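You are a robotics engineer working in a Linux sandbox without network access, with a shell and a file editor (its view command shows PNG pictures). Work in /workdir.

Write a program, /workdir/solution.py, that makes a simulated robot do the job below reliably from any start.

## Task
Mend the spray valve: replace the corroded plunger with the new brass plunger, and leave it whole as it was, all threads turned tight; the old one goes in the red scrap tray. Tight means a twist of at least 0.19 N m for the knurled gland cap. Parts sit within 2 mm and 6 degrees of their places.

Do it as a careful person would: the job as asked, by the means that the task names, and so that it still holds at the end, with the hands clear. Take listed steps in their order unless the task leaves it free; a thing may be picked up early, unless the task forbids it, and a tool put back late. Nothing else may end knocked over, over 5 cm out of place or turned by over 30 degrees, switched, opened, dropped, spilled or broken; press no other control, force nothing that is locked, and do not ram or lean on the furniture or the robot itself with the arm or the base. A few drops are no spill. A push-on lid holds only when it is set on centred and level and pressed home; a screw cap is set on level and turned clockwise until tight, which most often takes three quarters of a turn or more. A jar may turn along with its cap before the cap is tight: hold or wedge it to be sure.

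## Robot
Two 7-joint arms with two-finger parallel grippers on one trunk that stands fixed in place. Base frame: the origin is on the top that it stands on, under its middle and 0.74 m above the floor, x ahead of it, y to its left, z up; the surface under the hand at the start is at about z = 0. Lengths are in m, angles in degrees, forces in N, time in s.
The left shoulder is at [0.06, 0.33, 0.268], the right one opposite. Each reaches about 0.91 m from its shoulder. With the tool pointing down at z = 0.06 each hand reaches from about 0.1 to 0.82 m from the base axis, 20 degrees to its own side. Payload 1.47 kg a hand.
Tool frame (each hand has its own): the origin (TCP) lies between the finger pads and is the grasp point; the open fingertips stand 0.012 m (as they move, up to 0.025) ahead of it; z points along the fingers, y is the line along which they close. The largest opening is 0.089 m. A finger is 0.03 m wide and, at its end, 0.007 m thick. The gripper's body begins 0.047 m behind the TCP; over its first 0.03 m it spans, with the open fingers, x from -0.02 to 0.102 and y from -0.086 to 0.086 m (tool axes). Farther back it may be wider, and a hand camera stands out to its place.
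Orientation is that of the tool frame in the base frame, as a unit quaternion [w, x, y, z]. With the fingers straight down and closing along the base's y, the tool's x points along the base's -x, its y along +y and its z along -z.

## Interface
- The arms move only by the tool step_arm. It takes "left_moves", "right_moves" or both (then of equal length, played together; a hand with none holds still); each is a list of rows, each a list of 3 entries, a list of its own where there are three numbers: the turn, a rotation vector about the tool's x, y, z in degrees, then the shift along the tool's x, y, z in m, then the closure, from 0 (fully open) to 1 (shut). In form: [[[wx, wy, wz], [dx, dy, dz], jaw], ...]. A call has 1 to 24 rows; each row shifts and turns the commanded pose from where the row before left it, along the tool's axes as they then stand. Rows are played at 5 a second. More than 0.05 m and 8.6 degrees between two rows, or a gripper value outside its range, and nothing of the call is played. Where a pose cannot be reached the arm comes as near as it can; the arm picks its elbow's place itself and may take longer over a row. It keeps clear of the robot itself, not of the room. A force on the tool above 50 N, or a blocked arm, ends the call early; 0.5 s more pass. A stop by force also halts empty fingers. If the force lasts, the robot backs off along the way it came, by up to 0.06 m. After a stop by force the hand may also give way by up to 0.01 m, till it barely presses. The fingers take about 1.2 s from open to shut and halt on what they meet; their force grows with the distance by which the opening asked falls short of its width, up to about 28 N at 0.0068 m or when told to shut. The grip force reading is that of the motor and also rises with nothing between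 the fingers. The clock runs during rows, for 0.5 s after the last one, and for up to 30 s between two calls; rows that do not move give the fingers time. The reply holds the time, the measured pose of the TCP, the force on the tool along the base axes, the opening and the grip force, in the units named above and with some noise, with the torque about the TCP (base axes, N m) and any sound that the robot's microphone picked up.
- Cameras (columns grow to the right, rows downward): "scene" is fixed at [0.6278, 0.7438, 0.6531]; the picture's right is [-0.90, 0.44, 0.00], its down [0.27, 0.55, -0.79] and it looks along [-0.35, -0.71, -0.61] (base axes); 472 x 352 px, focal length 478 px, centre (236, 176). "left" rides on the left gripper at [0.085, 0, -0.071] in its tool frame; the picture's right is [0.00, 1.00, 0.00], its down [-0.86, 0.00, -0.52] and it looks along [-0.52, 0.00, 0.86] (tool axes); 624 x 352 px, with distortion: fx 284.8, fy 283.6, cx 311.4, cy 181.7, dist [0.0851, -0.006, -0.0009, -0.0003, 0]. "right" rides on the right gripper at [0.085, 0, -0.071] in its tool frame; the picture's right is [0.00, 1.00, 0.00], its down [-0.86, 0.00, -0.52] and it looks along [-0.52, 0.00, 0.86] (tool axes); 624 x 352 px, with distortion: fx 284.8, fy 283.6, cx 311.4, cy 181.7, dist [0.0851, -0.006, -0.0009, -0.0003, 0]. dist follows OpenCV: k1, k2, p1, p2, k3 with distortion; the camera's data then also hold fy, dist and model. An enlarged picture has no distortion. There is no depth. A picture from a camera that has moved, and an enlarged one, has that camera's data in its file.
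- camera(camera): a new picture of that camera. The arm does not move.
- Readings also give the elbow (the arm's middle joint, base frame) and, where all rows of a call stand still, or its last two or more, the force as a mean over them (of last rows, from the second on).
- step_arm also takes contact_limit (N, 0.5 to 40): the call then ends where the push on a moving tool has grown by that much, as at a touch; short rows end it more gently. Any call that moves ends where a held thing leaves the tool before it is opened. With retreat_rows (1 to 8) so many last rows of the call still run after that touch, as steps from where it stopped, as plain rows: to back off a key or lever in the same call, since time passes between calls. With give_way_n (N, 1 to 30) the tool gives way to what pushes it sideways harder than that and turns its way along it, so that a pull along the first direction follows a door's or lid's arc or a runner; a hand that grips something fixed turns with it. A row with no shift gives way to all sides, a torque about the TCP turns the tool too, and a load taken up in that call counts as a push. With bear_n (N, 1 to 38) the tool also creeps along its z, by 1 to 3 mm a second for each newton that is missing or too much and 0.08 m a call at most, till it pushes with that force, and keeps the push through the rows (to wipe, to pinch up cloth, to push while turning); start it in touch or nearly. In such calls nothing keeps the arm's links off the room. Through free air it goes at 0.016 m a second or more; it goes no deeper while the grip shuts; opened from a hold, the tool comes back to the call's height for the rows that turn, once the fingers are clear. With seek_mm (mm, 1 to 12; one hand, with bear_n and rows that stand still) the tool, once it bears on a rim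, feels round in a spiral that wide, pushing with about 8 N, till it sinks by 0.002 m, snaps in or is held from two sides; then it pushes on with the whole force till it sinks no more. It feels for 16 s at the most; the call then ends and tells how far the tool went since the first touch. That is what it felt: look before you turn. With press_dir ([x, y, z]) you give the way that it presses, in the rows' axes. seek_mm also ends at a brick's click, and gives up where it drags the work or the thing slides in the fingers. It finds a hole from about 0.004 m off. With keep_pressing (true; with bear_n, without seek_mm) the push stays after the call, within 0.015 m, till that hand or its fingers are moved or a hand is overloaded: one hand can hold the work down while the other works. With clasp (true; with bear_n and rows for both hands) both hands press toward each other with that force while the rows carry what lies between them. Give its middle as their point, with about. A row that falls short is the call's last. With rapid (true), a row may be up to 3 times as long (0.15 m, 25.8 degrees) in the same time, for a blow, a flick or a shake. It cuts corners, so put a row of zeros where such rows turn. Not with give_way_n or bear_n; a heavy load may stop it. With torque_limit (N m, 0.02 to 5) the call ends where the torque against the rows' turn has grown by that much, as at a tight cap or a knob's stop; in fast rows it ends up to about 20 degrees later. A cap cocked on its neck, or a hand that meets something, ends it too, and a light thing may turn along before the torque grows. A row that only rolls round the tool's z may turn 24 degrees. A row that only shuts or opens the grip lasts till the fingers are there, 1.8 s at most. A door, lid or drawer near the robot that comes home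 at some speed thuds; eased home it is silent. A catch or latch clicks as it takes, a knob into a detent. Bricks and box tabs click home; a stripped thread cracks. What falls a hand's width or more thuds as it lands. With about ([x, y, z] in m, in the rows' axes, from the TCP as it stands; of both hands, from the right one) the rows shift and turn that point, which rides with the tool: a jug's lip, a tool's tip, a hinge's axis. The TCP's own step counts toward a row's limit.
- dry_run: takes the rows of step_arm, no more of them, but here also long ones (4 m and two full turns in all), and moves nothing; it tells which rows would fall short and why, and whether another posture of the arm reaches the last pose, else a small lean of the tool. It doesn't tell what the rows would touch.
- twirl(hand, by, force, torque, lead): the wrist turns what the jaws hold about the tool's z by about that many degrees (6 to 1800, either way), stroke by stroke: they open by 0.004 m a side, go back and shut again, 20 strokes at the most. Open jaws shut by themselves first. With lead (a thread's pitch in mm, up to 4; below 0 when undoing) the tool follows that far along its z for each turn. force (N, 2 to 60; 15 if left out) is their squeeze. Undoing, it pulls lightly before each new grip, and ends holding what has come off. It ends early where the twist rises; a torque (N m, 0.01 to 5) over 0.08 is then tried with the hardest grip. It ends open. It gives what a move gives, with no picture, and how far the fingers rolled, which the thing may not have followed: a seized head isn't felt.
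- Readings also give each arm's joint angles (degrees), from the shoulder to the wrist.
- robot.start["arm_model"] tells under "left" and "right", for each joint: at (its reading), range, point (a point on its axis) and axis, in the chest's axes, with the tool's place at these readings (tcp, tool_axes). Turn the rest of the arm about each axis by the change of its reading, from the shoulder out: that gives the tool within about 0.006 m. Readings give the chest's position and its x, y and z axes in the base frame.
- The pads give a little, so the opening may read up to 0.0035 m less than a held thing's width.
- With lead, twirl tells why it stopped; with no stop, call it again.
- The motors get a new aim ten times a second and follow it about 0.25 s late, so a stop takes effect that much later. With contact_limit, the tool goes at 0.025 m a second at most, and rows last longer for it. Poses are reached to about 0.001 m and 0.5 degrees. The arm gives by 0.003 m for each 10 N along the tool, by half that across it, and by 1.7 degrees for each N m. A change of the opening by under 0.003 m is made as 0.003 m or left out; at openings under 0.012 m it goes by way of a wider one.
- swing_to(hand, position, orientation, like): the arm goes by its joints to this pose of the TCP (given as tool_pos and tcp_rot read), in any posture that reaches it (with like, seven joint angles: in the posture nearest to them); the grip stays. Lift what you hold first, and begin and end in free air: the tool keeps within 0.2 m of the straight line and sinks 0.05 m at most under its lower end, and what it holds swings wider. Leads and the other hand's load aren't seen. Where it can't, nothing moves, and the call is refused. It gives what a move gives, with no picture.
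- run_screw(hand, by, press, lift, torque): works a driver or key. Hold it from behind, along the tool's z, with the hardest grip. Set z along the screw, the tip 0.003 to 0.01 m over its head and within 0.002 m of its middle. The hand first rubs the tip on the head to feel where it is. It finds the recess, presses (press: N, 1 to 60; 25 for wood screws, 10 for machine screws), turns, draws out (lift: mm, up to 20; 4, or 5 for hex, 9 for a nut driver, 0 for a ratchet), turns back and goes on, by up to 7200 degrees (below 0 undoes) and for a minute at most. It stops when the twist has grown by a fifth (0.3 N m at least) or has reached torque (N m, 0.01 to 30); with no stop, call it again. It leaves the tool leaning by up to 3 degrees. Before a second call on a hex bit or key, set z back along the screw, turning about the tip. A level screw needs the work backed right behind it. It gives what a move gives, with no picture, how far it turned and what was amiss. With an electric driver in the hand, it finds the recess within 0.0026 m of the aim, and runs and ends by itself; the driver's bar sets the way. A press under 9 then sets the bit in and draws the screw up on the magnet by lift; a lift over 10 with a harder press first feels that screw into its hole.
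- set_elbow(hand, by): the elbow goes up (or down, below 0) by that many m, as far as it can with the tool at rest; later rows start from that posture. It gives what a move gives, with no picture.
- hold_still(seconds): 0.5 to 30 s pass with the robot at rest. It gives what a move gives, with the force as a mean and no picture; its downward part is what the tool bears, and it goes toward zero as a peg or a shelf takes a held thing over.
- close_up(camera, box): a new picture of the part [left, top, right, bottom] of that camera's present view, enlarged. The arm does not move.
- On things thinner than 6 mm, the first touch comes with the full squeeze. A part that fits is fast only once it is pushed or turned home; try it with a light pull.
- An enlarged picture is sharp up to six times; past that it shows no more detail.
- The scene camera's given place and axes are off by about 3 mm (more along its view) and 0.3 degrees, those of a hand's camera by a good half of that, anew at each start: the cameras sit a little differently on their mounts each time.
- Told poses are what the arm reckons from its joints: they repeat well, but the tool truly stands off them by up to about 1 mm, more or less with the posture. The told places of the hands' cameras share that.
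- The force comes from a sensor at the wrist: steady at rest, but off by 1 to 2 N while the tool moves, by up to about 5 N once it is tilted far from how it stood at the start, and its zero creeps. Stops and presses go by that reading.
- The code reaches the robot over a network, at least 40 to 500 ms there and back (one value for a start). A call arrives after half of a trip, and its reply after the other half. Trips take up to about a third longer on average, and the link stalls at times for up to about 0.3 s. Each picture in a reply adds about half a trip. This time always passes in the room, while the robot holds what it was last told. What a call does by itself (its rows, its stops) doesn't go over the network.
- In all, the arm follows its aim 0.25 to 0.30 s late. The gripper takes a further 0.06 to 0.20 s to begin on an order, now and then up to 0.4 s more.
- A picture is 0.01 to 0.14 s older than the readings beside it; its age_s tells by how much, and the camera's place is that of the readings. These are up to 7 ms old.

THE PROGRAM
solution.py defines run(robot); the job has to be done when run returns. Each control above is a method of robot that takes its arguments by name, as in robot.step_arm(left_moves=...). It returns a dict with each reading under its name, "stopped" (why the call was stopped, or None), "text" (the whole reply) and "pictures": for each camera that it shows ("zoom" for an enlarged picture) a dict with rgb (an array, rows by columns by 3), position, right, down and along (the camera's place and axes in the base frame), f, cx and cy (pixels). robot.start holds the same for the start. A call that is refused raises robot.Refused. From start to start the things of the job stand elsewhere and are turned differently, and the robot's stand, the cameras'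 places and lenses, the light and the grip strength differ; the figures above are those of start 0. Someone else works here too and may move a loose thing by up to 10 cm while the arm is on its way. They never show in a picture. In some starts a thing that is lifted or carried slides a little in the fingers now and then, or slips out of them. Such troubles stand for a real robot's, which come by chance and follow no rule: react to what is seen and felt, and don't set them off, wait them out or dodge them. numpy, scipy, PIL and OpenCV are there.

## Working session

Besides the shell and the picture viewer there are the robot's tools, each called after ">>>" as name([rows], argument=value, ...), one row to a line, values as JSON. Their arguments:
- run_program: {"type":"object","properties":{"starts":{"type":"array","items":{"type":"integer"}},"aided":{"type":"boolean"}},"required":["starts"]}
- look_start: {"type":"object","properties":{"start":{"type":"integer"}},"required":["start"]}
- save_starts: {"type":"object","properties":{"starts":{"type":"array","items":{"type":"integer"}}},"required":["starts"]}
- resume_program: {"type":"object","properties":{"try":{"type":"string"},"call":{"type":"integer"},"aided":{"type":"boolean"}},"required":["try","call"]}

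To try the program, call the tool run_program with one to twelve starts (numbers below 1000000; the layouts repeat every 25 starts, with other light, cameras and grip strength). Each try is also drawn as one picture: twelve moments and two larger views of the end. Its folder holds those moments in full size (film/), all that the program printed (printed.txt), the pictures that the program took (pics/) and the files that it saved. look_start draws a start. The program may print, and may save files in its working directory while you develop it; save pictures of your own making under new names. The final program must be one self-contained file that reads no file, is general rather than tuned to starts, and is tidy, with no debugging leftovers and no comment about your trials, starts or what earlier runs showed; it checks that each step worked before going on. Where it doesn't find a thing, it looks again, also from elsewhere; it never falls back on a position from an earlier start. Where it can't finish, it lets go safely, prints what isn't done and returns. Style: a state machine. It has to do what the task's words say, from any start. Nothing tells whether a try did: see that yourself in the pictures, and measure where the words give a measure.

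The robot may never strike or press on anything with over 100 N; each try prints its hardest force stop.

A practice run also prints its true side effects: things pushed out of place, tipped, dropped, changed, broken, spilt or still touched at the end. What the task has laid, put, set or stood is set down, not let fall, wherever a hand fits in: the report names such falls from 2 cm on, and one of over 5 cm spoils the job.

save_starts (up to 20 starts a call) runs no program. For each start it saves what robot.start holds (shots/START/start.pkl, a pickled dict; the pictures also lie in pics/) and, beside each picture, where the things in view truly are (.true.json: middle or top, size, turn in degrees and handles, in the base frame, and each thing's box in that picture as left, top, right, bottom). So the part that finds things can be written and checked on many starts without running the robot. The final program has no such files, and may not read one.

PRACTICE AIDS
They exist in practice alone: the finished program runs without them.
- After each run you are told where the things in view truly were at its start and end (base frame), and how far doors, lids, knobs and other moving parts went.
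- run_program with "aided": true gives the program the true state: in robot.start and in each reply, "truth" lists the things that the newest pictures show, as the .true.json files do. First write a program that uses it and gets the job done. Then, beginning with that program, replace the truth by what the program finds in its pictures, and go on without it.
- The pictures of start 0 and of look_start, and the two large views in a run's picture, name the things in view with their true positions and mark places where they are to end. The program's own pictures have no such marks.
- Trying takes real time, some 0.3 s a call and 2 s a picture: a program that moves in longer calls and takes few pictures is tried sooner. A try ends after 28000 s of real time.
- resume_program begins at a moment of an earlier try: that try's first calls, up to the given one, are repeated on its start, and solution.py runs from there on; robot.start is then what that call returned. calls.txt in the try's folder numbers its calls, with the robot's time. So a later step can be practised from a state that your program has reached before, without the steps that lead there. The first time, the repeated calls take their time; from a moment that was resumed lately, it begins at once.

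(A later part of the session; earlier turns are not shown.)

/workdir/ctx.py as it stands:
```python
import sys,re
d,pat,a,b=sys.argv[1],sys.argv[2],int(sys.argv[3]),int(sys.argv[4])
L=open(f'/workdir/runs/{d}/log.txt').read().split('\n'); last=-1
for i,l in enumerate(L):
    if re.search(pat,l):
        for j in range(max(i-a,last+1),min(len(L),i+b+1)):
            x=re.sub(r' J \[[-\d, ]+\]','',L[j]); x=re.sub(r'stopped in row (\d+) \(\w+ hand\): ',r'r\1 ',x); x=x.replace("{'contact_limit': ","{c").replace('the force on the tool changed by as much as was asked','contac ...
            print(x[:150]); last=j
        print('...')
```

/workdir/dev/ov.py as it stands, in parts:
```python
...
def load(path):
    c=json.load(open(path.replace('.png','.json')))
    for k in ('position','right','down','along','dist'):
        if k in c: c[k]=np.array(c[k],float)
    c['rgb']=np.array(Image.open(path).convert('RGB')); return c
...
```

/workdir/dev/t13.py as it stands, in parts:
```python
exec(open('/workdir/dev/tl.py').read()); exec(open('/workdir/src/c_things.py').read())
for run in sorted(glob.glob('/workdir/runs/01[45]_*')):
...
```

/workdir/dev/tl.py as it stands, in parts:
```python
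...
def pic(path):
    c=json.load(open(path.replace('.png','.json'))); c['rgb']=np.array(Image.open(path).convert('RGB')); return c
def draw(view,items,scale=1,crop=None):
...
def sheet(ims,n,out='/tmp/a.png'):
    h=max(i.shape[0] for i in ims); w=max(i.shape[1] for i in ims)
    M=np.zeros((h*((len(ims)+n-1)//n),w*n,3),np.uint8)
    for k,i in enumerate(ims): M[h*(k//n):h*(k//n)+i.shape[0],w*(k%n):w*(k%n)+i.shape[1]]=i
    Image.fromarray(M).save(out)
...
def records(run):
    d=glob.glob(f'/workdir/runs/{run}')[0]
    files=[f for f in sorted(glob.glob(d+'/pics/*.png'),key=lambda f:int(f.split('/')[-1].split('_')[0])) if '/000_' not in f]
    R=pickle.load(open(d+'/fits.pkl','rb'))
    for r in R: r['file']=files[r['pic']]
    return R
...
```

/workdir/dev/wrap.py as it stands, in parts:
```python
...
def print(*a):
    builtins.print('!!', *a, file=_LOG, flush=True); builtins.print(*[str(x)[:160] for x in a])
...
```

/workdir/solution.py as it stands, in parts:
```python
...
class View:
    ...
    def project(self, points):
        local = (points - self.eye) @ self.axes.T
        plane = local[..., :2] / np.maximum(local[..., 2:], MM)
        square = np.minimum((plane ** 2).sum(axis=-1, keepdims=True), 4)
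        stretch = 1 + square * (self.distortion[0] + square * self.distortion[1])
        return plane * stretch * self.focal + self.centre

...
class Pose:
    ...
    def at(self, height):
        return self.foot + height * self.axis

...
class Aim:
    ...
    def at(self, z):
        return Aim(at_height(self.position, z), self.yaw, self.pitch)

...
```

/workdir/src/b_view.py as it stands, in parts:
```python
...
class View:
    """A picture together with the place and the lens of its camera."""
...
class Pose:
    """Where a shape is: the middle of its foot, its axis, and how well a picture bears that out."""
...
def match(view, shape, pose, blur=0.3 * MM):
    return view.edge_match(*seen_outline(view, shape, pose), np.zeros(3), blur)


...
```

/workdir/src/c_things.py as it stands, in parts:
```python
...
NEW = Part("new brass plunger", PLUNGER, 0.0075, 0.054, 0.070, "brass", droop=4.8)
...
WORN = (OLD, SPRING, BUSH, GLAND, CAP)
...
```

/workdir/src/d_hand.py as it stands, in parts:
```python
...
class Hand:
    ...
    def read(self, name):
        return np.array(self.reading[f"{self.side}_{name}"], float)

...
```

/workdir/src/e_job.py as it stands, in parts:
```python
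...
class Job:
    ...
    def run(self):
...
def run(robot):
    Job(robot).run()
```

>>> run_program(starts=[50,51,52,53,54,55,56,57,58,59,60,61], aided=true)

```text
start 50: the program ran to its end; ended at 350 s after 227 calls; force stops 0; side effects: none; picture: runs/019_start50/film.png
truly, at the start (base frame, m): clamped spray head middle [0.351, 0.125, 0.041], turned -143.0 degrees; new brass plunger middle [0.554, 0.271, 0.035], turned -125.0 degrees; blue push cap middle [0.391, 0.155, 0.129], turned -143.0 degrees; knurled gland cap middle [0.391, 0.155, 0.094], turned -143.0 degrees; valve scrap top [0.17, -0.028, 0.004], turned -135.0 degrees; spray valve leaflet middle [0.572, 0.012, 0.133], turned -136.0 degrees; red scrap tray middle [0.17, -0.028, 0.007], turned -135.0 degrees; yellow parts tray middle [0.524, 0.341, 0.007], turned -125.0 degrees; insulating tape middle [0.248, -0.346, 0.01], turned -135.0 degrees
truly, at the end (base frame, m): clamped spray head middle [0.351, 0.125, 0.041], turned -143.0 degrees; new brass plunger middle [0.391, 0.155, 0.101], turned -125.0 degrees; return spring middle [0.506, 0.215, 0.007], turned -27.0 degrees; gland bush middle [0.495, 0.327, 0.009], turned -169.0 degrees; blue push cap middle [0.495, 0.386, 0.013], turned -174.0 degrees; knurled gland cap middle [0.547, 0.338, 0.026], turned -29.0 degrees; corroded plunger middle [0.193, -0.035, 0.035], turned -96.0 degrees; valve scrap top [0.17, -0.028, 0.004], turned -135.0 degrees; red scrap tray middle [0.17, -0.028, 0.007], turned -135.0 degrees
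set_down: the held thing left the tool
set_down: the held thing left the tool
pick_up: the arm fell short of its aim
pick_up: the arm fell short of its aim
pick_up: the arm fell short of its aim
pick_up: the arm fell short of its aim
pick_up: the arm fell short of its aim
pick_up: the arm fell short of its aim
pick_up: the arm fell short of its aim
pick_up: the arm fell short of its aim
pick_up: the arm fell short of its aim
pick_up: the arm fell short of its aim
pick_up: the arm fell short of its aim
pick_up: the arm fell short of its aim
Not done: the return spring is not on the valve; the gland bush is not on the valve; the knurled gland cap is not on the valve; the blue push cap is not on the valve

start 51: the program ran to its end; ended at 438 s after 268 calls; force stops 0; side effects: none; picture: runs/019_start51/film.png
truly, at the start (base frame, m): clamped spray head middle [0.349, 0.111, 0.041], turned -149.0 degrees; new brass plunger middle [0.535, 0.298, 0.035], turned -123.0 degrees; blue push cap middle [0.392, 0.137, 0.129], turned -149.0 degrees; knurled gland cap middle [0.392, 0.137, 0.094], turned -149.0 degrees; valve scrap top [0.17, -0.028, 0.004], turned -135.0 degrees; spray valve leaflet middle [0.534, -0.007, 0.133], turned -136.0 degrees
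truly, at the end (base frame, m): clamped spray head middle [0.349, 0.112, 0.041], turned -149.0 degrees; blue push cap middle [0.392, 0.137, 0.129], turned -140.0 degrees; knurled gland cap middle [0.392, 0.137, 0.094], turned -7.0 degrees; corroded plunger middle [0.198, -0.043, 0.035], turned -148.0 degrees; valve scrap top [0.17, -0.028, 0.004], turned -135.0 degrees; red scrap tray middle [0.17, -0.028, 0.007], turned -135.0 degrees; spray valve leaflet middle [0.534, -0.007, 0.133], turned -136.0 degrees; insulating tape middle [0.247, -0.346, 0.01], turned -135.0 degrees
set_down: the held thing left the tool
The valve is mended and the corroded plunger is in the scrap tray.

start 52: the program ran to its end; ended at 437 s after 258 calls; force stops 0; side effects: none; picture: runs/019_start52/film.png
truly, at the start (base frame, m): clamped spray head middle [0.278, 0.154, 0.041], turned -170.0 degrees; new brass plunger middle [0.479, 0.282, 0.035], turned -167.0 degrees; blue push cap middle [0.327, 0.162, 0.129], turned -170.0 degrees; knurled gland cap middle [0.327, 0.162, 0.094], turned -170.0 degrees; valve scrap top [0.17, -0.028, 0.004], turned -135.0 degrees; spray valve leaflet middle [0.548, -0.012, 0.133], turned -134.0 degrees; yellow parts tray middle [0.503, 0.355, 0.007], turned -167.0 degrees; red scrap tray middle [0.17, -0.028, 0.007], turned -135.0 degrees
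truly, at the end (base frame, m): clamped spray head middle [0.278, 0.154, 0.041], turned -170.0 degrees; blue push cap middle [0.327, 0.163, 0.129], turned -123.0 degrees; knurled gland cap middle [0.327, 0.163, 0.094], turned 13.0 degrees; corroded plunger middle [0.198, -0.04, 0.035], turned 167.0 degrees; valve scrap top [0.17, -0.028, 0.004], turned -135.0 degrees; red scrap tray middle [0.17, -0.028, 0.007], turned -135.0 degrees; spray valve leaflet middle [0.548, -0.012, 0.133], turned -134.0 degrees; insulating tape middle [0.248, -0.346, 0.01], turned -135.0 degrees
The valve is mended and the corroded plunger is in the scrap tray.

start 53: the program ran to its end; ended at 599 s after 273 calls; force stops 0; side effects: none; picture: runs/019_start53/film.png
truly, at the start (base frame, m): clamped spray head middle [0.329, 0.121, 0.041], turned -175.0 degrees; new brass plunger middle [0.476, 0.306, 0.035], turned -140.0 degrees; blue push cap middle [0.379, 0.125, 0.129], turned -175.0 degrees; knurled gland cap middle [0.379, 0.125, 0.094], turned -175.0 degrees; valve scrap top [0.17, -0.028, 0.004], turned -135.0 degrees; spray valve leaflet middle [0.592, 0.031, 0.133], turned -135.0 degrees; yellow parts tray middle [0.465, 0.381, 0.007], turned -140.0 degrees
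truly, at the end (base frame, m): clamped spray head middle [0.329, 0.121, 0.041], turned -175.0 degrees; new brass plunger middle [0.374, 0.396, 0.035], turned -100.0 degrees; return spring middle [0.494, 0.379, 0.015], turned -146.0 degrees; gland bush middle [0.418, 0.379, 0.009], turned -144.0 degrees; blue push cap middle [0.466, 0.448, 0.013], turned -106.0 degrees; knurled gland cap middle [0.454, 0.215, 0.017], turned -137.0 degrees; yellow parts tray middle [0.465, 0.382, 0.007], turned -140.0 degrees; spray valve leaflet middle [0.592, 0.031, 0.133], turned -135.0 degrees
set_down: the held thing left the tool
search: the knurled gland cap is not to be found
put_on: the held thing left the tool
set_down: the arm fell short of its aim
recover: the arm fell short of its aim
recover: the arm fell short of its aim
recover: the arm fell short of its aim
recover: the arm fell short of its aim
recover: the arm fell short of its aim
recover: the arm fell short of its aim
recover: the arm fell short of its aim
recover: the arm fell short of its aim
recover: the arm fell short of its aim
recover: the arm fell short of its aim
Not done: the new brass plunger is not on the valve; the return spring is not on the valve; the gland bush is not on the valve; the knurled gland cap is not on the valve;

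start 54: the program ran to its end; ended at 1105 s after 564 calls; force stops 0; side effects: none; picture: runs/019_start54/film.png
truly, at the start (base frame, m): clamped spray head middle [0.404, -0.135, 0.041], turned -99.0 degrees; new brass plunger middle [0.416, 0.086, 0.035], turned -101.0 degrees; blue push cap middle [0.412, -0.085, 0.129], turned -99.0 degrees; knurled gland cap middle [0.412, -0.085, 0.094], turned -99.0 degrees; valve scrap top [0.34, -0.35, 0.004], turned -90.0 degrees; red scrap tray middle [0.34, -0.35, 0.007], turned -90.0 degrees; yellow parts tray middle [0.36, 0.138, 0.007], turned -101.0 degrees; spray valve leaflet middle [0.605, -0.079, 0.133], turned -90.0 degrees
truly, at the end (base frame, m): clamped spray head middle [0.404, -0.135, 0.041], turned -99.0 degrees; new brass plunger middle [0.412, -0.085, 0.101], turned -89.0 degrees; blue push cap middle [0.412, -0.085, 0.129], turned -65.0 degrees; knurled gland cap middle [0.412, -0.085, 0.094], turned -107.0 degrees; corroded plunger middle [0.33, -0.351, 0.035], turned 96.0 degrees; valve scrap top [0.34, -0.35, 0.004], turned -90.0 degrees; red scrap tray middle [0.34, -0.35, 0.007], turned -90.0 degrees; insulating tape middle [0.62, -0.52, 0.01], turned -90.0 degrees; spray valve leaflet middle [0.605, -0.079, 0.133], turned -90.0 degrees
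set_down: the held thing left the tool
set_down: the held thing left the tool
pick_up: the fingers met something on the way to the new brass plunger
pick_up: the knurled gland cap is not where it was
search: the knurled gland cap is not to be found
set_down: the held thing left the tool
pick_up: the knurled gland cap is not where it was
The valve is mended and the corroded plunger is in the scrap tray.

start 55: the program ran to its end; ended at 439 s after 287 calls; force stops 0; side effects: none; picture: runs/019_start55/film.png
truly, at the start (base frame, m): clamped spray head middle [0.348, 0.105, 0.041], turned -106.0 degrees; new brass plunger middle [0.515, 0.231, 0.035], turned -133.0 degrees; blue push cap middle [0.362, 0.153, 0.129], turned -106.0 degrees; knurled gland cap middle [0.362, 0.153, 0.094], turned -106.0 degrees; valve scrap top [0.17, -0.028, 0.004], turned -135.0 degrees; yellow parts tray middle [0.495, 0.304, 0.007], turned -133.0 degrees; spray valve leaflet middle [0.55, -0.009, 0.133], turned -136.0 degrees
truly, at the end (base frame, m): clamped spray head middle [0.348, 0.105, 0.041], turned -106.0 degrees; blue push cap middle [0.362, 0.153, 0.129], turned -105.0 degrees; knurled gland cap middle [0.362, 0.153, 0.094], turned 78.0 degrees; corroded plunger middle [0.185, -0.043, 0.035], turned -71.0 degrees; valve scrap top [0.17, -0.028, 0.004], turned -135.0 degrees; red scrap tray middle [0.17, -0.028, 0.007], turned -135.0 degrees; insulating tape middle [0.247, -0.346, 0.01], turned -135.0 degrees; spray valve leaflet middle [0.55, -0.009, 0.133], turned -136.0 degrees
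put_on: the arm fell short of its aim
recover: the arm fell short of its aim
The valve is mended and the corroded plunger is in the scrap tray.

start 56: the program ran to its end; ended at 807 s after 421 calls; force stops 0; side effects: none; picture: runs/019_start56/film.png
truly, at the start (base frame, m): clamped spray head middle [0.332, 0.115, 0.041], turned -124.0 degrees; new brass plunger middle [0.52, 0.307, 0.035], turned -115.0 degrees; blue push cap middle [0.361, 0.157, 0.129], turned -124.0 degrees; knurled gland cap middle [0.361, 0.157, 0.094], turned -124.0 degrees; spray valve leaflet middle [0.53, -0.004, 0.133], turned -138.0 degrees; yellow parts tray middle [0.477, 0.37, 0.007], turned -115.0 degrees
truly, at the end (base frame, m): clamped spray head middle [0.332, 0.115, 0.041], turned -124.0 degrees; new brass plunger middle [0.36, 0.156, 0.101], turned -107.0 degrees; return spring middle [0.372, 0.246, 0.007], turned 112.0 degrees; gland bush middle [0.485, 0.363, 0.009], turned -73.0 degrees; blue push cap middle [0.411, 0.227, 0.009], turned -1.0 degrees; knurled gland cap middle [0.435, 0.4, 0.026], turned -59.0 degrees; yellow parts tray middle [0.477, 0.37, 0.007], turned -115.0 degrees; spray valve leaflet middle [0.544, -0.027, 0.133], turned -133.0 degrees; red scrap tray middle [0.17, -0.028, 0.007], turned -135.0 degrees
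set_down: the held thing left the tool
put_on: the held thing left the tool
pick_up: the return spring is not where it was
pick_up: the return spring is not where it was
pick_up: the return spring is not where it was
pick_up: the return spring is not where it was
pick_up: the return spring is not where it was
pick_up: the return spring is not where it was
pick_up: the return spring is not where it was
pick_up: the return spring is not where it was
pick_up: the fingers missed the return spring
pick_up: the fingers missed the return spring
pick_up: the fingers missed the return spring
pick_up: the fingers missed the return spring
Not done: the return spring is not on the valve; the gland bush is not on the valve; the knurled gland cap is not on the valve; the blue push cap is not on the valve

start 57: the program ran to its end; ended at 596 s after 329 calls; force stops 0; side effects: none; picture: runs/019_start57/film.png
truly, at the start (base frame, m): clamped spray head middle [0.414, -0.17, 0.041], turned -93.0 degrees; new brass plunger middle [0.44, 0.089, 0.035], turned -84.0 degrees; blue push cap middle [0.416, -0.12, 0.129], turned -93.0 degrees; knurled gland cap middle [0.416, -0.12, 0.094], turned -93.0 degrees; valve scrap top [0.34, -0.4, 0.004], turned -90.0 degrees; spray valve leaflet middle [0.609, -0.15, 0.133], turned -90.0 degrees; yellow parts tray middle [0.371, 0.121, 0.007], turned -84.0 degrees; red scrap tray middle [0.34, -0.4, 0.007], turned -90.0 degrees; insulating tape middle [0.62, -0.57, 0.01], turned -90.0 degrees
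truly, at the end (base frame, m): clamped spray head middle [0.414, -0.17, 0.041], turned -93.0 degrees; new brass plunger middle [0.417, -0.12, 0.101], turned -84.0 degrees; blue push cap middle [0.417, -0.12, 0.129], turned -135.0 degrees; knurled gland cap middle [0.417, -0.12, 0.094], turned 167.0 degrees; corroded plunger middle [0.34, -0.399, 0.035], turned -139.0 degrees; valve scrap top [0.34, -0.4, 0.004], turned -90.0 degrees; red scrap tray middle [0.34, -0.4, 0.007], turned -90.0 degrees; spray valve leaflet middle [0.609, -0.15, 0.133], turned -90.0 degrees; insulating tape middle [0.62, -0.57, 0.01], turned -90.0 degrees
set_down: the held thing left the tool
set_down: the held thing left the tool
lift_off: the held thing left the tool
pick_up: the knurled gland cap has slipped out
pick_up: the knurled gland cap has slipped out
put_on: stopped in row 4 (right hand): the held thing left the tool; the commanded pose is now the measured one
The valve is mended and the corroded plunger is in the scrap tray.

start 58: the program ran to its end; ended at 385 s after 258 calls; force stops 0; side effects: valve worn was dropped, not set down; picture: runs/019_start58/film.png
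truly, at the start (base frame, m): clamped spray head middle [0.302, 0.154, 0.041], turned -144.0 degrees; new brass plunger middle [0.487, 0.303, 0.035], turned -130.0 degrees; blue push cap middle [0.343, 0.183, 0.129], turned -144.0 degrees; knurled gland cap middle [0.343, 0.183, 0.094], turned -144.0 degrees; valve scrap top [0.17, -0.028, 0.004], turned -135.0 degrees; spray valve leaflet middle [0.57, 0.039, 0.133], turned -127.0 degrees; yellow parts tray middle [0.462, 0.376, 0.007], turned -130.0 degrees
truly, at the end (base frame, m): clamped spray head middle [0.302, 0.154, 0.041], turned -144.0 degrees; new brass plunger middle [0.487, 0.303, 0.035], turned -130.0 degrees; return spring middle [0.443, 0.337, 0.015], turned 131.0 degrees; gland bush middle [0.489, 0.378, 0.009], turned -147.0 degrees; blue push cap middle [0.451, 0.44, 0.013], turned -65.0 degrees; knurled gland cap middle [0.397, 0.378, 0.026], turned -100.0 degrees; corroded plunger middle [0.169, 0.093, 0.006], turned -141.0 degrees; valve scrap top [0.17, -0.028, 0.004], turned -135.0 degrees; red scrap tray middle [0.17, -0.028, 0.007], turned -135.0 degrees; spray valve leaflet middle [0.57, 0.039, 0.133], turned -127.0 degrees
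set_down: the held thing left the tool
pick_up: the arm fell short of its aim
pick_up: the arm fell short of its aim
pick_up: the arm fell short of its aim
pick_up: the arm fell short of its aim
pick_up: the arm fell short of its aim
pick_up: the arm fell short of its aim
pick_up: the arm fell short of its aim
pick_up: the arm fell short of its aim
pick_up: the arm fell short of its aim
pick_up: the arm fell short of its aim
pick_up: the arm fell short of its aim
pick_up: the arm fell short of its aim
pick_up: the arm fell short of its aim
Not done: the new brass plunger is not on the valve; the return spring is not on the valve; the gland bush is not on the valve; the knurled gland cap is not on the valve;

start 59: the program ran to its end; ended at 791 s after 380 calls; force stops 0; side effects: valve worn was dropped, not set down; picture: runs/019_start59/film.png
truly, at the start (base frame, m): clamped spray head middle [0.311, 0.134, 0.041], turned -121.0 degrees; new brass plunger middle [0.516, 0.304, 0.035], turned -119.0 degrees; blue push cap middle [0.337, 0.177, 0.129], turned -121.0 degrees; knurled gland cap middle [0.337, 0.177, 0.094], turned -121.0 degrees; valve scrap top [0.17, -0.028, 0.004], turned -135.0 degrees; spray valve leaflet middle [0.558, 0.067, 0.133], turned -130.0 degrees; yellow parts tray middle [0.479, 0.371, 0.007], turned -119.0 degrees
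truly, at the end (base frame, m): clamped spray head middle [0.311, 0.134, 0.041], turned -121.0 degrees; new brass plunger middle [0.515, 0.304, 0.035], turned -119.0 degrees; return spring middle [0.289, 0.309, 0.011], turned 39.0 degrees; gland bush middle [0.445, 0.343, 0.009], turned -129.0 degrees; blue push cap middle [0.45, 0.424, 0.013], turned -113.0 degrees; knurled gland cap middle [0.385, 0.401, 0.031], turned -149.0 degrees; corroded plunger middle [0.277, 0.31, 0.006], turned -155.0 degrees; valve scrap top [0.17, -0.028, 0.004], turned -135.0 degrees; yellow parts tray middle [0.478, 0.371, 0.007], turned -119.0 degrees; spray valve leaflet middle [0.558, 0.067, 0.133], turned -130.0 degrees; red scrap tray middle [0.17, -0.028, 0.007], turned -135.0 degrees
set_down: the held thing left the tool
set_down: the held thing left the tool
set_down: the held thing left the tool
pick_up: the fingers missed the corroded plunger
pick_up: the fingers missed the corroded plunger
pick_up: the fingers missed the corroded plunger
pick_up: the fingers missed the corroded plunger
pick_up: the fingers missed the corroded plunger
pick_up: the fingers missed the corroded plunger
pick_up: the fingers missed the corroded plunger
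pick_up: the fingers missed the corroded plunger
pick_up: the fingers missed the corroded plunger
pick_up: the fingers missed the corroded plunger
pick_up: the fingers missed the corroded plunger
Not done: the new brass plunger is not on the valve; the return spring is not on the valve; the gland bush is not on the valve; the knurled gland cap is not on the valve;

start 60: the program ran to its end; ended at 572 s after 298 calls; force stops 0; side effects: none; picture: runs/019_start60/film.png
truly, at the start (base frame, m): clamped spray head middle [0.353, 0.105, 0.041], turned -128.0 degrees; new brass plunger middle [0.509, 0.289, 0.035], turned -138.0 degrees; blue push cap middle [0.383, 0.145, 0.129], turned -128.0 degrees; knurled gland cap middle [0.383, 0.145, 0.094], turned -128.0 degrees; valve scrap top [0.17, -0.028, 0.004], turned -135.0 degrees; spray valve leaflet middle [0.589, 0.055, 0.133], turned -130.0 degrees; yellow parts tray middle [0.496, 0.364, 0.007], turned -138.0 degrees; red scrap tray middle [0.17, -0.028, 0.007], turned -135.0 degrees
truly, at the end (base frame, m): clamped spray head middle [0.353, 0.105, 0.041], turned -128.0 degrees; new brass plunger middle [0.443, 0.185, 0.017], turned 165.0 degrees; gland bush middle [0.429, 0.358, 0.009], turned 22.0 degrees; blue push cap middle [0.474, 0.422, 0.013], turned -171.0 degrees; knurled gland cap middle [0.513, 0.362, 0.026], turned -31.0 degrees; corroded plunger middle [0.198, -0.042, 0.035], turned -116.0 degrees; valve scrap top [0.17, -0.028, 0.004], turned -135.0 degrees; spray valve leaflet middle [0.589, 0.055, 0.133], turned -130.0 degrees; yellow parts tray middle [0.496, 0.364, 0.007], turned -138.0 degrees; red scrap tray middle [0.17, -0.028, 0.007], turned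 -135.0 degrees
set_down: the held thing left the tool
put_on: the held thing left the tool
pick_up: the fingers missed the new brass plunger
pick_up: the fingers missed the new brass plunger
pick_up: the fingers missed the new brass plunger
pick_up: the fingers missed the new brass plunger
pick_up: the fingers missed the new brass plunger
pick_up: the fingers missed the new brass plunger
pick_up: the fingers missed the new brass plunger
pick_up: the fingers missed the new brass plunger
pick_up: the fingers missed the new brass plunger
pick_up: the fingers missed the new brass plunger
pick_up: the fingers missed the new brass plunger
pick_up: the fingers missed the new brass plunger
Not done: the new brass plunger is not on the valve; the return spring is not on the valve; the gland bush is not on the valve; the knurled gland cap is not on the valve;

start 61: the program ran to its end; ended at 194 s after 133 calls; force stops 0; side effects: none; picture: runs/019_start61/film.png
truly, at the start (base frame, m): clamped spray head middle [0.289, -0.24, 0.041], turned -91.0 degrees; new brass plunger middle [0.249, -0.011, 0.035], turned -115.0 degrees; blue push cap middle [0.29, -0.19, 0.129], turned -91.0 degrees; knurled gland cap middle [0.29, -0.19, 0.094], turned -91.0 degrees; valve scrap top [0.29, -0.45, 0.004], turned -90.0 degrees; spray valve leaflet middle [0.525, -0.189, 0.133], turned -93.0 degrees; red scrap tray middle [0.29, -0.45, 0.007], turned -90.0 degrees; yellow parts tray middle [0.207, 0.053, 0.007], turned -115.0 degrees
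truly, at the end (base frame, m): clamped spray head middle [0.289, -0.24, 0.041], turned -91.0 degrees; new brass plunger middle [0.249, -0.011, 0.035], turned -115.0 degrees; gland bush middle [0.289, -0.189, 0.107], turned -91.0 degrees; blue push cap middle [0.202, 0.098, 0.013], turned -87.0 degrees; knurled gland cap middle [0.29, -0.19, 0.1], turned 7.0 degrees; corroded plunger middle [0.29, -0.19, 0.101], turned -92.0 degrees; valve scrap top [0.29, -0.45, 0.004], turned -90.0 degrees; spray valve leaflet middle [0.525, -0.189, 0.133], turned -93.0 degrees; yellow parts tray middle [0.207, 0.053, 0.007], turned -115.0 degrees; red scrap tray middle [0.29, -0.45, 0.007], turned -90.0 degrees
lift_off: the held thing left the tool
search: the valve has moved
sight_valve: the valve is not where it seemed to be
sight_valve: the valve is not where it seemed to be
sight_valve: the valve is not where it seemed to be
sight_valve: the valve is not where it seemed to be
sight_valve: the valve is not where it seemed to be
sight_valve: the valve is not where it seemed to be
sight_valve: the valve is not where it seemed to be
sight_valve: the valve is not where it seemed to be
sight_valve: the valve is not where it seemed to be
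sight_valve: the valve is not where it seemed to be
sight_valve: the valve is not where it seemed to be
sight_valve: the valve is not where it seemed to be
Not done: the new brass plunger is not on the valve; the knurled gland cap is not on the valve; the blue push cap is not on the valve; the corroded plunger is not in the
```

```bash
cd /workdir && cat > drops.py <<'EOF'
import re,sys,glob,numpy as np
for d in sorted(glob.glob(f'/workdir/runs/{sys.argv[1]}*'),key=lambda d:int(d.split('start')[1])):
    L=open(d+'/log.txt').read().split('\n'); valve=None
    for i,l in enumerate(L):
        m=re.match(r'      T blue push cap \[(.*)\]',l)
        if m and valve is None: valve=np.array(eval(m.group(1)))
        m=re.match(r'!! INJECT (.*) \[(.*)\]',l)
        if m:
            p=np.array(eval(m.group(2))); seq=[]
            for q in L[i-6:]:
                mm=re.match(r'      T %s \[(.*)\] (\S+) (\S+)'%m.group(1),q)
                if mm: seq.append((np.array(eval(mm.group(1))),mm.group(2)))
                if q.startswith('  # grip') and seq: break
            c,t=seq[-1] if seq else (p*np.nan,'?')
            first=[s for s in seq if s[0][2]<0.14][:1]
            print(d[-7:],m.group(1),'at',np.round(p,2),'dvalve %.2f'%np.linalg.norm((p-valve)[:2]),'->',first[0] if first else '', 'moved %.3f'%np.linalg.norm((first[0][0]-p)[:2]) if first else '','last',c,t)
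EOF
python3 drops.py 019; for s in 50 53 55 58; do echo == $s; grep -n -m1 -B4 'fell short' runs/019_start$s/log.txt | cut -c1-330; done
```

```text
start50 gland bush at [0.47 0.31 0.18] dvalve 0.17 -> (array([0.495, 0.327, 0.009]), '0') moved 0.033 last [0.495 0.327 0.009] 0
start50 return spring at [0.48 0.28 0.18] dvalve 0.15 -> (array([0.506, 0.215, 0.007]), '90') moved 0.068 last [0.506 0.215 0.007] 90
start51 gland bush at [0.43 0.37 0.09] dvalve 0.23 -> (array([0.416, 0.352, 0.009]), '0') moved 0.019 last [0.416 0.352 0.009] 0
start53 knurled gland cap at [0.46 0.35 0.2 ] dvalve 0.23 -> (array([0.442, 0.204, 0.018]), '90') moved 0.143 last [0.442 0.204 0.018] 90
start53 new brass plunger at [0.38 0.13 0.2 ] dvalve 0.00 -> (array([0.389, 0.236, 0.006]), '95') moved 0.111 last [0.385 0.237 0.006] 95
start54 blue push cap at [0.31 0.18 0.18] dvalve 0.28 -> (array([0.335, 0.162, 0.013]), '0') moved 0.026 last [0.335 0.162 0.013] 0
start54 knurled gland cap at [0.37 0.1  0.2 ] dvalve 0.19 -> (array([0.404, 0.062, 0.029]), '167') moved 0.055 last [0.404 0.062 0.029] 167
start54 knurled gland cap at [0.36 0.14 0.17] dvalve 0.23 -> (array([0.349, 0.082, 0.022]), '90') moved 0.057 last [0.343 0.089 0.022] 90
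start56 blue push cap at [0.46 0.34 0.18] dvalve 0.21 -> (array([0.411, 0.227, 0.009]), '180') moved 0.128 last [0.411 0.227 0.009] 180
start56 return spring at [0.37 0.19 0.18] dvalve 0.04 -> (array([0.372, 0.246, 0.007]), '90') moved 0.053 last [0.372 0.246 0.007] 90
start57 blue push cap at [0.32 0.14 0.09] dvalve 0.27 -> (array([0.299, 0.13 , 0.013]), '0') moved 0.023 last [0.299 0.13  0.013] 0
start57 gland bush at [0.35 0.08 0.18] dvalve 0.21 -> (array([0.337, 0.089, 0.009]), '0') moved 0.016 last [0.337 0.089 0.009] 0
start57 return spring at [ 0.42 -0.12  0.18] dvalve 0.00 -> (array([ 0.417, -0.119,  0.099]), '0') moved 0.001 last [ 0.417 -0.12   0.091] 0
start58 corroded plunger at [ 0.17 -0.03  0.2 ] dvalve 0.28 -> (array([0.169, 0.093, 0.006]), '95') moved 0.126 last [0.169 0.093 0.006] 95
start59 knurled gland cap at [0.42 0.35 0.11] dvalve 0.20 -> (array([0.385, 0.401, 0.031]), '141') moved 0.062 last [0.385 0.401 0.031] 141
start59 return spring at [0.47 0.37 0.18] dvalve 0.24 -> (array([0.263, 0.272, 0.012]), '166') moved 0.233 last [0.258 0.272 0.011] 180
start59 corroded plunger at [0.24 0.06 0.2 ] dvalve 0.15 -> (array([0.257, 0.296, 0.006]), '95') moved 0.238 last [0.277 0.31  0.006] 95
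start60 gland bush at [0.47 0.37 0.18] dvalve 0.24 -> (array([0.429, 0.358, 0.009]), '180') moved 0.038 last [0.429 0.358 0.009] 180
start60 new brass plunger at [0.38 0.15 0.2 ] dvalve 0.00 -> (array([0.442, 0.185, 0.017]), '71') moved 0.072 last [0.442 0.185 0.017] 71
start61 knurled gland cap at [ 0.29 -0.19  0.2 ] dvalve 0.00 -> (array([ 0.289, -0.189,  0.113]), '1') moved 0.001 last [ 0.29 -0.19  0.1 ] 0
== 50
385-== pick_up  1
386-190 step_ l 2  t312.4/607 [0.3921, 0.156, 0.1848] F [0.5, -0.3, -0.5] T 0.01 op 0.0211 0.2 J [16, -16, 11, 140, 3, 55, -100]  
387-191 swing l 0  t313.2/608 [0.3923, 0.1565, 0.1848] F [0.1, -0.6, -0.2] T 0.0 op 0.0211 0.1 J [16, -16, 11, 140, 4, 55, -100]  
388-192 step_ l 12  t316.1/612 [0.0728, 0.0623, 0.1571] F [0.5, -0.4, -0.3] T 0.0 op 0.0285 0.0 J [53, -43, 34, 160, 26, 61, -96]  left hand out of reach, approached as far as the arm can: row 11 (row 11: the arm would meet the robot's body; short by 0.018 m and 0.0 degrees)
389:!! pick_up: the arm fell short of its aim
== 53
586-258 step_ l 18  t586.3/1245 [0.3557, 0.3777, 0.0698] F [0.8, -0.3, 0.4] T 0.08 op 0.0075 28.2 J [-2, 3, 35, 172, -99, 71, 174]  
587-      T new brass plunger [0.373, 0.396, 0.059] 0 -99.0
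588-259 step_ l 1 {'contact_limit': 4} t587.3/1247 [0.3568, 0.378, 0.0585] F [0.7, -0.3, 0.6] T 0.07 op 0.0075 27.5 J [-24, 12, 55, 171, -103, 78, 175]  left hand out of reach, approached as far as the arm can: row 1 (row 1: the arm would meet the robot's body; short by 0.009 m and 0.0 degrees)
589-      T new brass plunger [0.374, 0.396, 0.047] 0 -99.0
590:!! set_down: the arm fell short of its aim
== 55
468-251 step_ l 7 {'contact_limit': 12} t390.6/737 [0.3639, 0.1524, 0.1476] F [-2.3, -0.1, 10.0] T 0.01 op 0.0216 26.8 J [22, -17, 8, 148, 3, 48, -18]  
469-      T new brass plunger [0.362, 0.153, 0.101] 1 -133.0
470-      T gland bush [0.362, 0.154, 0.106] 1 -107.0
471-      T blue push cap [0.363, 0.153, 0.129] 0 -99.0
472:!! put_on: the arm fell short of its aim
== 58
273-146 close_up left
274-  # measure corroded plunger [-0.1 -0.2  0. ] [-0.6454  0.7592 -0.0837] 0.5137
275-147 step_ l 3  t230.0/473 [0.1691, 0.0923, 0.1767] F [0.3, 0.0, 0.1] T 0.0 op 0.0216 0.0 J [74, -41, -9, 160, -7, 61, -159]  
276-148 step_ l 8  t232.7/476 [0.1605, 0.1011, 0.1281] F [0.3, 0.4, -0.7] T -0.04 op 0.0216 0.0 J [126, -112, -62, 181, -87, 104, -110]  left hand out of reach, approached as far as the arm can: row 7 (row 7: joint 4 at its end (1 is at the shoulder); short by 0.018 m and 0.0 degrees)
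277:!! pick_up: the arm fell short of its aim
```

```bash
cd /workdir && python3 - <<'EOF'
import pickle
s=pickle.load(open('shots/0/start.pkl','rb'))
print(s['arm_model']['left']['range'])
EOF
python3 ctx.py 019_start57 'has slipped out|stopped in row 4' 9 1 | cut -c1-140 | head -70; python3 ctx.py 019_start56 'fingers missed' 14 0 | head -18
```

```text
[[-175.0, 175.0], [-116.0, 118.0], [-175.0, 175.0], [-3.0, 181.0], [-175.0, 175.0], [-95.0, 178.0], [-175.0, 175.0]]
175 close_up right
      T new brass plunger [0.416, -0.12, 0.181] 0 -84.0
  # valve 0 0.0 [0.1 0.1 0. ] 0.5634
176 close_up right
  # hold new brass plunger 0.4 [ 0.0923 -0.     53.4   ] 0.459
177 step_ r 2  t317.9/555 [0.4168, -0.121, 0.1449] F [0.2, 0.4, 0.3] T 0.01 op 0.0076 27.4  
      T new brass plunger [0.416, -0.12, 0.123] 0 -84.0
178 step_ r 5 {c4} t319.8/557 [0.4169, -0.1201, 0.126] F [0.1, 0.3, 0.1] T -0.01 op 0.0076 28.2  
      T new brass plunger [0.416, -0.12, 0.104] 0 -84.0
179 step_ r 7 {c3} t321.6/559 [0.4173, -0.1202, 0.1233] F [0.4, 0.5, 0.6] T -0.01 op 0.0076 28.2 STOP r4 contact
      T new brass plunger [0.417, -0.12, 0.101] 0 -84.0
...
      T gland bush [0.417, -0.12, 0.154] 0 -156.0
211 close_up right
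  # valve 2 0.0 [-0.1 -0.1  0. ] 0.4934
212 close_up right
  # hold gland bush 0.6 [-0.2076  0.     27.5   ] 0.3089
213 step_ r 1  t375.1/649 [0.4171, -0.1204, 0.1697] F [0.1, 0.3, 0.3] T -0.01 op 0.0184 17.2  
      T gland bush [0.417, -0.12, 0.147] 0 -156.0
214 step_ r 10 {c4} t378.0/654 [0.4177, -0.1201, 0.1326] F [0.4, 0.4, 0.7] T 0.0 op 0.0184 16.5  
      T gland bush [0.417, -0.12, 0.11] 0 -156.0
215 step_ r 7 {c3} t379.8/658 [0.4176, -0.1197, 0.1297] F [0.1, 0.4, 0.8] T 0.0 op 0.0184 16.8 STOP r4 contact
      T gland bush [0.417, -0.12, 0.107] 0 -156.0
...
220 step_ r 15  t389.1/670 [0.3822, 0.1513, 0.1057] F [0.6, 0.4, 0.6] T -0.01 op 0.05 0.0  
221 close_up right
  # measure knurled gland cap [0.7 0.7 0. ] [0. 0. 1.] 0.5634
222 step_ r 1  t391.2/674 [0.3826, 0.1516, 0.0791] F [0.3, 0.4, 0.5] T -0.02 op 0.05 0.1  
223 step_ r 1 {c5} t393.2/676 [0.3824, 0.151, 0.05] F [0.4, 0.2, 0.5] T 0.0 op 0.05 0.0  
224 step_ r 1  t395.5/678 [0.3824, 0.1509, 0.0503] F [0.3, 0.1, 0.6] T -0.01 op 0.036 22.1  
  # grip knurled gland cap 0.036 22.1
225 step_ r 1  t396.7/680 [0.3826, 0.1507, 0.0706] F [0.7, 0.2, 0.5] T -0.01 op 0.0364 0.1  
      T knurled gland cap [0.379, 0.149, 0.026] 0 8.0
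!! pick_up: the knurled gland cap has slipped out
== recover knurled gland cap 3
...
236 step_ r 5  t416.9/707 [0.381, 0.1514, 0.1058] F [0.3, 0.5, 0.6] T -0.01 op 0.05 0.1  
237 close_up right
  # measure knurled gland cap [-0.1 -0.3  0. ] [0. 0. 1.] 0.5412
238 step_ r 1  t418.9/711 [0.3804, 0.1516, 0.0793] F [0.5, 0.2, 0.4] T -0.01 op 0.05 0.1  
239 step_ r 1 {c5} t421.0/713 [0.3813, 0.1511, 0.0507] F [0.4, 0.3, 0.3] T -0.01 op 0.05 0.1  
240 step_ r 1  t423.1/716 [0.3814, 0.151, 0.0504] F [0.4, 0.3, 0.3] T 0.0 op 0.0353 19.8  
  # grip knurled gland cap 0.0353 19.8
241 step_ r 1  t424.2/718 [0.3807, 0.1508, 0.0713] F [0.4, 0.2, 0.2] T 0.0 op 0.0356 0.1  
      T knurled gland cap [0.379, 0.151, 0.026] 0 12.0
!! pick_up: the knurled gland cap has slipped out
== recover knurled gland cap 3
...
253 step_ r 1  t445.8/754 [0.381, 0.152, 0.0799] F [0.8, 0.2, 0.1] T 0.0 op 0.05 0.0  
254 step_ r 1 {c5} t447.8/756 [0.3812, 0.1519, 0.0506] F [0.6, 0.5, 0.2] T 0.0 op 0.05 0.1  
255 step_ r 1  t449.8/759 [0.3812, 0.152, 0.0509] F [0.6, 0.6, 0.5] T 0.0 op 0.0349 16.5  
  # grip knurled gland cap 0.0349 16.5
256 step_ r 1  t451.1/762 [0.3809, 0.1514, 0.0705] F [0.6, 0.2, -1.3] T -0.01 op 0.0349 16.7  
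      T knurled gland cap [0.379, 0.152, 0.045] 0 12.0
257 close_up right
  # hold knurled gland cap 0.3 [-0.0685  0.     46.9   ] 0.4349
== put_on knurled gland cap 3
258 step_ r 5  t453.6/767 [0.3803, 0.1519, 0.1901] F [0.5, 0.2, 0.1] T -0.01 op 0.0284 0.0 STOP r4 the held thing left the tool
      T knurled gland cap [0.381, 0.161, 0.026] 0 12.0
...
!! put_on: r4 the held thing left the tool
== recover knurled gland cap 3
...
380 close_up left
  # measure return spring [-2.7039 -1.4186  0.    ] [-0.9331 -0.3596  0.    ] 0.3713
== pick_up  1
381 step_ l 2  t734.9/1301 [0.4782, 0.3712, 0.209] F [0.6, 1.0, 0.0] T 0.01 op 0.0887 0.0  
382 step_ l 19  t739.6/1306 [0.3718, 0.2468, 0.1037] F [0.9, 0.7, 0.4] T 0.01 op 0.0275 0.0  
383 close_up left
  # measure return spring [ 0.4636 -0.5069  0.    ] [-0.9297 -0.3684  0.    ] 0.358
384 step_ l 3  t742.2/1310 [0.3712, 0.2466, 0.1741] F [0.6, 1.0, 0.1] T 0.0 op 0.0275 0.0  
385 step_ l 8  t744.6/1311 [0.3581, 0.2403, 0.0733] F [0.5, 0.9, -0.3] T -0.04 op 0.0275 0.1  
386 step_ l 1 {c4} t747.0/1314 [0.3589, 0.2407, 0.0429] F [0.9, 1.0, 0.0] T -0.03 op 0.0275 0.3 STOP r1 contact
387 step_ l 12 {c3} t748.3/1316 [0.3587, 0.2405, 0.0429] F [0.4, 1.2, 0.6] T -0.04 op 0.0275 0.0 STOP r2 contact
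388 step_ l 1  t749.3/1317 [0.3587, 0.2404, 0.0438] F [0.6, 1.1, 0.0] T -0.05 op 0.0275 0.0  
389 step_ l 1  t750.8/1318 [0.3586, 0.2405, 0.0438] F [0.5, 1.1, -0.1] T -0.05 op 0.0071 0.1  
  # grip return spring 0.0071 0.1
!! pick_up: the fingers missed the return spring
...
== recover  1
390 step_ l 4  t752.5/1320 [0.3578, 0.2401, 0.1752] F [0.7, 1.0, -0.2] T -0.03 op 0.0071 0.0  
```

```bash
cd /workdir && cat > /tmp/v1.py <<'EOF'
exec(open('/workdir/dev/tl.py').read()); exec(open('/workdir/src/c_things.py').read())
parts={p.name:p for p in WORN+(NEW,)}
ims=[]
def show(run,name,sel):
    R=[r for r in records(run) if r['fn']=='measure' and r['part']==name]
    for r in sel(R):
        v=View(pic(r['file']),r['gains'],r['tool'][0],r['mount'])
        im=draw(v,[(parts[name].shape,Pose(r['found'][0],r['found'][1]))])
        im=cv2.resize(im,None,fx=300/max(im.shape),fy=300/max(im.shape),interpolation=cv2.INTER_AREA)
        cv2.putText(im,'%s %.2f'%(run[-2:],r['found'][2]),(3,15),0,0.5,(255,0,255),1); ims.append(im)
        print(run,name,r['found'][0],r['found'][1],round(r['found'][2],2),r['truth'].get(name))
show('019_start56','return spring',lambda R:[R[-1],R[3],R[4]])
show('019_start59','corroded plunger',lambda R:[R[-1]])
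show('019_start59','return spring',lambda R:[R[-1]])
show('019_start60','new brass plunger',lambda R:[R[-1]])
show('019_start60','gland bush',lambda R:[R[-1]])
show('019_start52','gland bush',lambda R:[R[-1]])
show('019_start50','return spring',lambda R:[R[-1]])
show('019_start52','return spring',lambda R:[R[-1]])
show('019_start59','knurled gland cap',lambda R:[R[-1]])
show('019_start56','blue push cap',lambda R:[R[-1]])
sheet(ims,4)
EOF
python3 /tmp/v1.py
```

```text
019_start56 return spring [0.3822 0.2499 0.0068] [-0.9297 -0.3684  0.    ] 0.37 ([0.372, 0.246, 0.007], 90, 112.0)
019_start56 return spring [ 0.3339  0.084  -0.0005] [0. 0. 1.] 0.11 ([0.372, 0.246, 0.007], 90, 112.0)
019_start56 return spring [ 0.4042  0.1441 -0.0005] [0. 0. 1.] 0.28 ([0.372, 0.246, 0.007], 90, 112.0)
019_start59 corroded plunger [0.2636 0.3371 0.0088] [ 0.4326 -0.8977 -0.0837] 0.55 ([0.277, 0.31, 0.006], 95, -155.0)
019_start59 return spring [0.2157 0.0465 0.0068] [-0.7091 -0.7052  0.    ] 0.45 ([0.258, 0.272, 0.011], 180, 36.0)
019_start60 new brass plunger [0.452  0.2128 0.0088] [-0.3287 -0.9407 -0.0837] 0.44 ([0.443, 0.185, 0.017], 71, 165.0)
019_start60 gland bush [0.4278 0.3592 0.004 ] [0. 0. 1.] 0.62 ([0.429, 0.358, 0.009], 180, 22.0)
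019_start52 gland bush [0.5248 0.348  0.004 ] [0. 0. 1.] 0.6 ([0.524, 0.348, 0.009], 0, 106.0)
019_start50 return spring [0.0828 0.0655 0.0068] [-0.9502 -0.3117  0.    ] 0.41 ([0.506, 0.215, 0.007], 90, -27.0)
019_start52 return spring [0.4675 0.4179 0.0035] [0. 0. 1.] 0.55 ([0.467, 0.418, 0.015], 0, -101.0)
019_start59 knurled gland cap [0.3511 0.1923 0.0175] [0.5158 0.8567 0.    ] 0.36 ([0.385, 0.401, 0.031], 141, -149.0)
019_start56 blue push cap [0.4104 0.2252 0.    ] [0. 0. 1.] 0.64 ([0.411, 0.227, 0.009], 180, -1.0)
```

View /tmp/a.png

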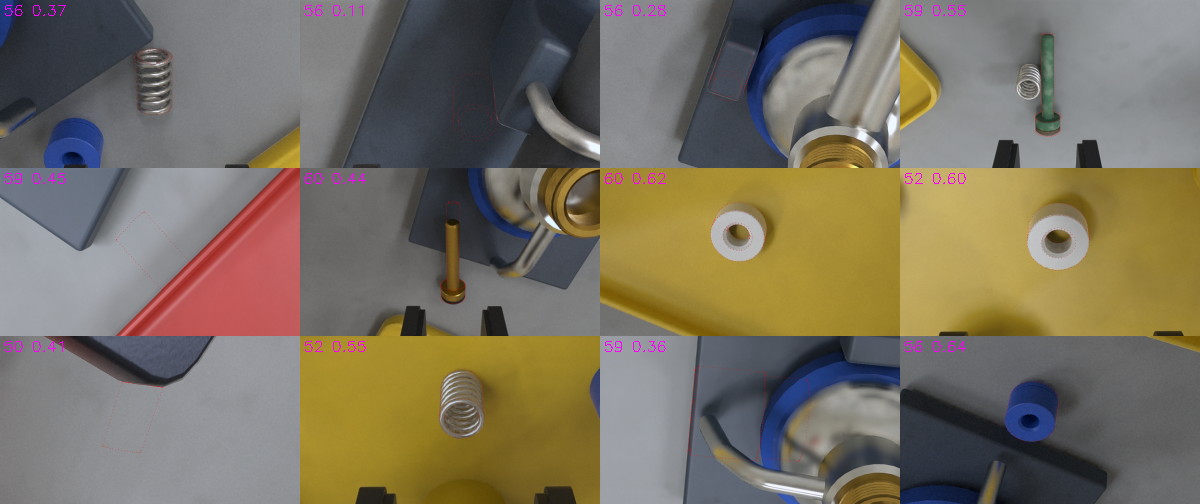

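```bash
cd /workdir && grep -l dry_run runs/*/solution.py dev/* 2>/dev/null | head -5; grep -h -m2 -i 'dry_run' runs/*/log.txt runs/*/printed.txt 2>/dev/null | head -5 | cut -c1-400; echo; python3 ctx.py 019_start52 'grip blue push' 0 5 | head -16; python3 ctx.py 019_start52 'seated blue' 6 0; python3 ctx.py 019_start59 'fingers missed' 7 0 | head -9;  python3 ctx.py 019_start53 'grip new brass' 5 0 | tail -8
cat > /tmp/v2.py <<'EOF'
exec(open('/workdir/dev/tl.py').read()); exec(open('/workdir/src/c_things.py').read())
parts={p.name:p for p in WORN+(NEW,)}
ims=[]
def show(run,name,sel,sc=1):
    R=[r for r in records(run) if r['fn']=='measure' and r['part']==name]
    for r in sel(R):
        v=View(pic(r['file']),r['gains'],r['tool'][0],r['mount'])
        c=v.project(Pose(r['found'][0],r['found'][1]).at(0.005))
        im=cv2.getRectSubPix(v.rgb.clip(0,255).astype(np.uint8),(170,170),tuple(map(float,c)))
        ims.append(cv2.resize(im,(300,300),interpolation=cv2.INTER_CUBIC)); print(v.size,v.focal)
show('019_start60','gland bush',lambda R:[R[-1]])
show('019_start52','gland bush',lambda R:[R[-1]])
show('019_start56','blue push cap',lambda R:[R[-1]])
show('019_start52','blue push cap',lambda R:[R[-1]])
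sheet(ims,4)
a=Image.open('/tmp/a.png')
fs=sorted(glob.glob('runs/019_start56/pics/*'),key=lambda f:int(f.split('/')[-1].split('_')[0]))
print([f.split('/')[-1] for f in fs[:20] if f.endswith('png')])
raw=[f for f in fs if f.endswith('left.png')]
M=Image.new('RGB',(1248,300+352)); M.paste(a,(0,0)); M.paste(Image.open(raw[1]),(0,300)); M.paste(Image.open(raw[3]),(624,300)); M.save('/tmp/a.png')
EOF
python3 /tmp/v2.py
```

```text
runs/012_start21/solution.py
dev/x7.py

  # grip blue push cap 0.0215 17.5
== lift_off blue push cap 5
23 step_ l 1 {c25} t36.0/71 [0.3265, 0.1634, 0.1558] F [-0.1, -0.2, -0.2] T 0.0 op 0.0215 16.9  
      T blue push cap [0.326, 0.163, 0.137] 1 -170.0
24 step_ l 1  t36.9/74 [0.3266, 0.1632, 0.1769] F [0.0, -0.5, -0.2] T 0.0 op 0.0215 17.0  
      T blue push cap [0.326, 0.163, 0.158] 1 -170.0
...
  # grip blue push cap 0.022 19.4
243 step_ l 1  t413.8/791 [0.519, 0.4102, 0.0515] F [-0.7, 0.0, 0.1] T 0.03 op 0.022 19.5  
      T blue push cap [0.52, 0.409, 0.033] 0 -124.0
244 close_up left
      T blue push cap [0.52, 0.41, 0.033] 0 -124.0
  # hold blue push cap 0.7 [ 0.2888 -0.     27.2   ] 0.7058
...
      T blue push cap [0.327, 0.163, 0.151] 0 -124.0
250 step_ l 5 {c4} t423.9/815 [0.3264, 0.1634, 0.1502] F [-0.1, -0.4, 0.4] T 0.01 op 0.022 19.0  
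      T blue push cap [0.327, 0.162, 0.132] 0 -124.0
251 step_ l 7 {c12} t426.2/820 [0.3274, 0.1629, 0.1473] F [-0.8, 0.4, 1.5] T 0.02 op 0.022 19.1 STOP r7 contact
      T new brass plunger [0.327, 0.163, 0.101] 1 -167.0
      T blue push cap [0.328, 0.162, 0.129] 0 -124.0
  # seated blue push cap [ 0.534  -0.2397  0.1   ]
...
263 step_ l 3  t615.9/1286 [0.2769, 0.3094, 0.1752] F [0.0, -0.2, -0.4] T 0.01 op 0.0221 0.1  
264 step_ l 8  t618.3/1288 [0.2816, 0.2985, 0.0752] F [0.3, -0.6, 0.6] T 0.02 op 0.0221 0.0  
265 step_ l 1 {c4} t620.0/1290 [0.2824, 0.2978, 0.0589] F [0.7, -0.3, 0.5] T 0.03 op 0.0221 0.1 STOP r1 contact
266 step_ l 23 {c3} t621.3/1292 [0.2826, 0.2985, 0.0585] F [0.1, 0.3, 0.7] T 0.03 op 0.0221 0.1 STOP r3 contact
267 step_ l 1  t622.2/1293 [0.2827, 0.2985, 0.0595] F [0.5, -0.2, 0.3] T 0.03 op 0.0221 0.1  
268 step_ l 1  t623.8/1294 [0.2828, 0.2985, 0.0595] F [0.8, -0.2, 0.5] T 0.05 op 0.0 22.4  
  # grip corroded plunger 0.0 22.4
!! pick_up: the fingers missed the corroded plunger
...
...
249 step_ l 1 {c4} t569.8/1220 [0.3878, 0.2502, 0.0352] F [0.0, 0.5, 0.4] T -0.02 op 0.022 0.1  
250 step_ l 7 {c3} t571.7/1222 [0.388, 0.2502, 0.0293] F [-0.2, 0.1, 1.0] T -0.02 op 0.022 0.1 STOP r6 contact
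251 step_ l 1  t572.5/1223 [0.3879, 0.2502, 0.0302] F [-0.3, 0.3, 0.3] T -0.01 op 0.022 0.1  
252 step_ l 1  t573.9/1224 [0.3878, 0.2501, 0.0301] F [-0.3, 0.3, 0.4] T -0.01 op 0.0075 27.7  
      T new brass plunger [0.385, 0.237, 0.006] 95 -5.0
  # grip new brass plunger 0.0075 27.7
...
[624 350] [1667.7 1667.7]
[624 350] [1245.3 1245.3]
[624 350] [1665.5 1665.5]
[624 350] [1070.9 1070.9]
['000_scene.png', '000_left.png', '000_right.png', '002_left.png', '004_scene.png', '006_right.png', '007_scene.png', '012_left.png', '015_zoom.png', '017_zoom.png']
```

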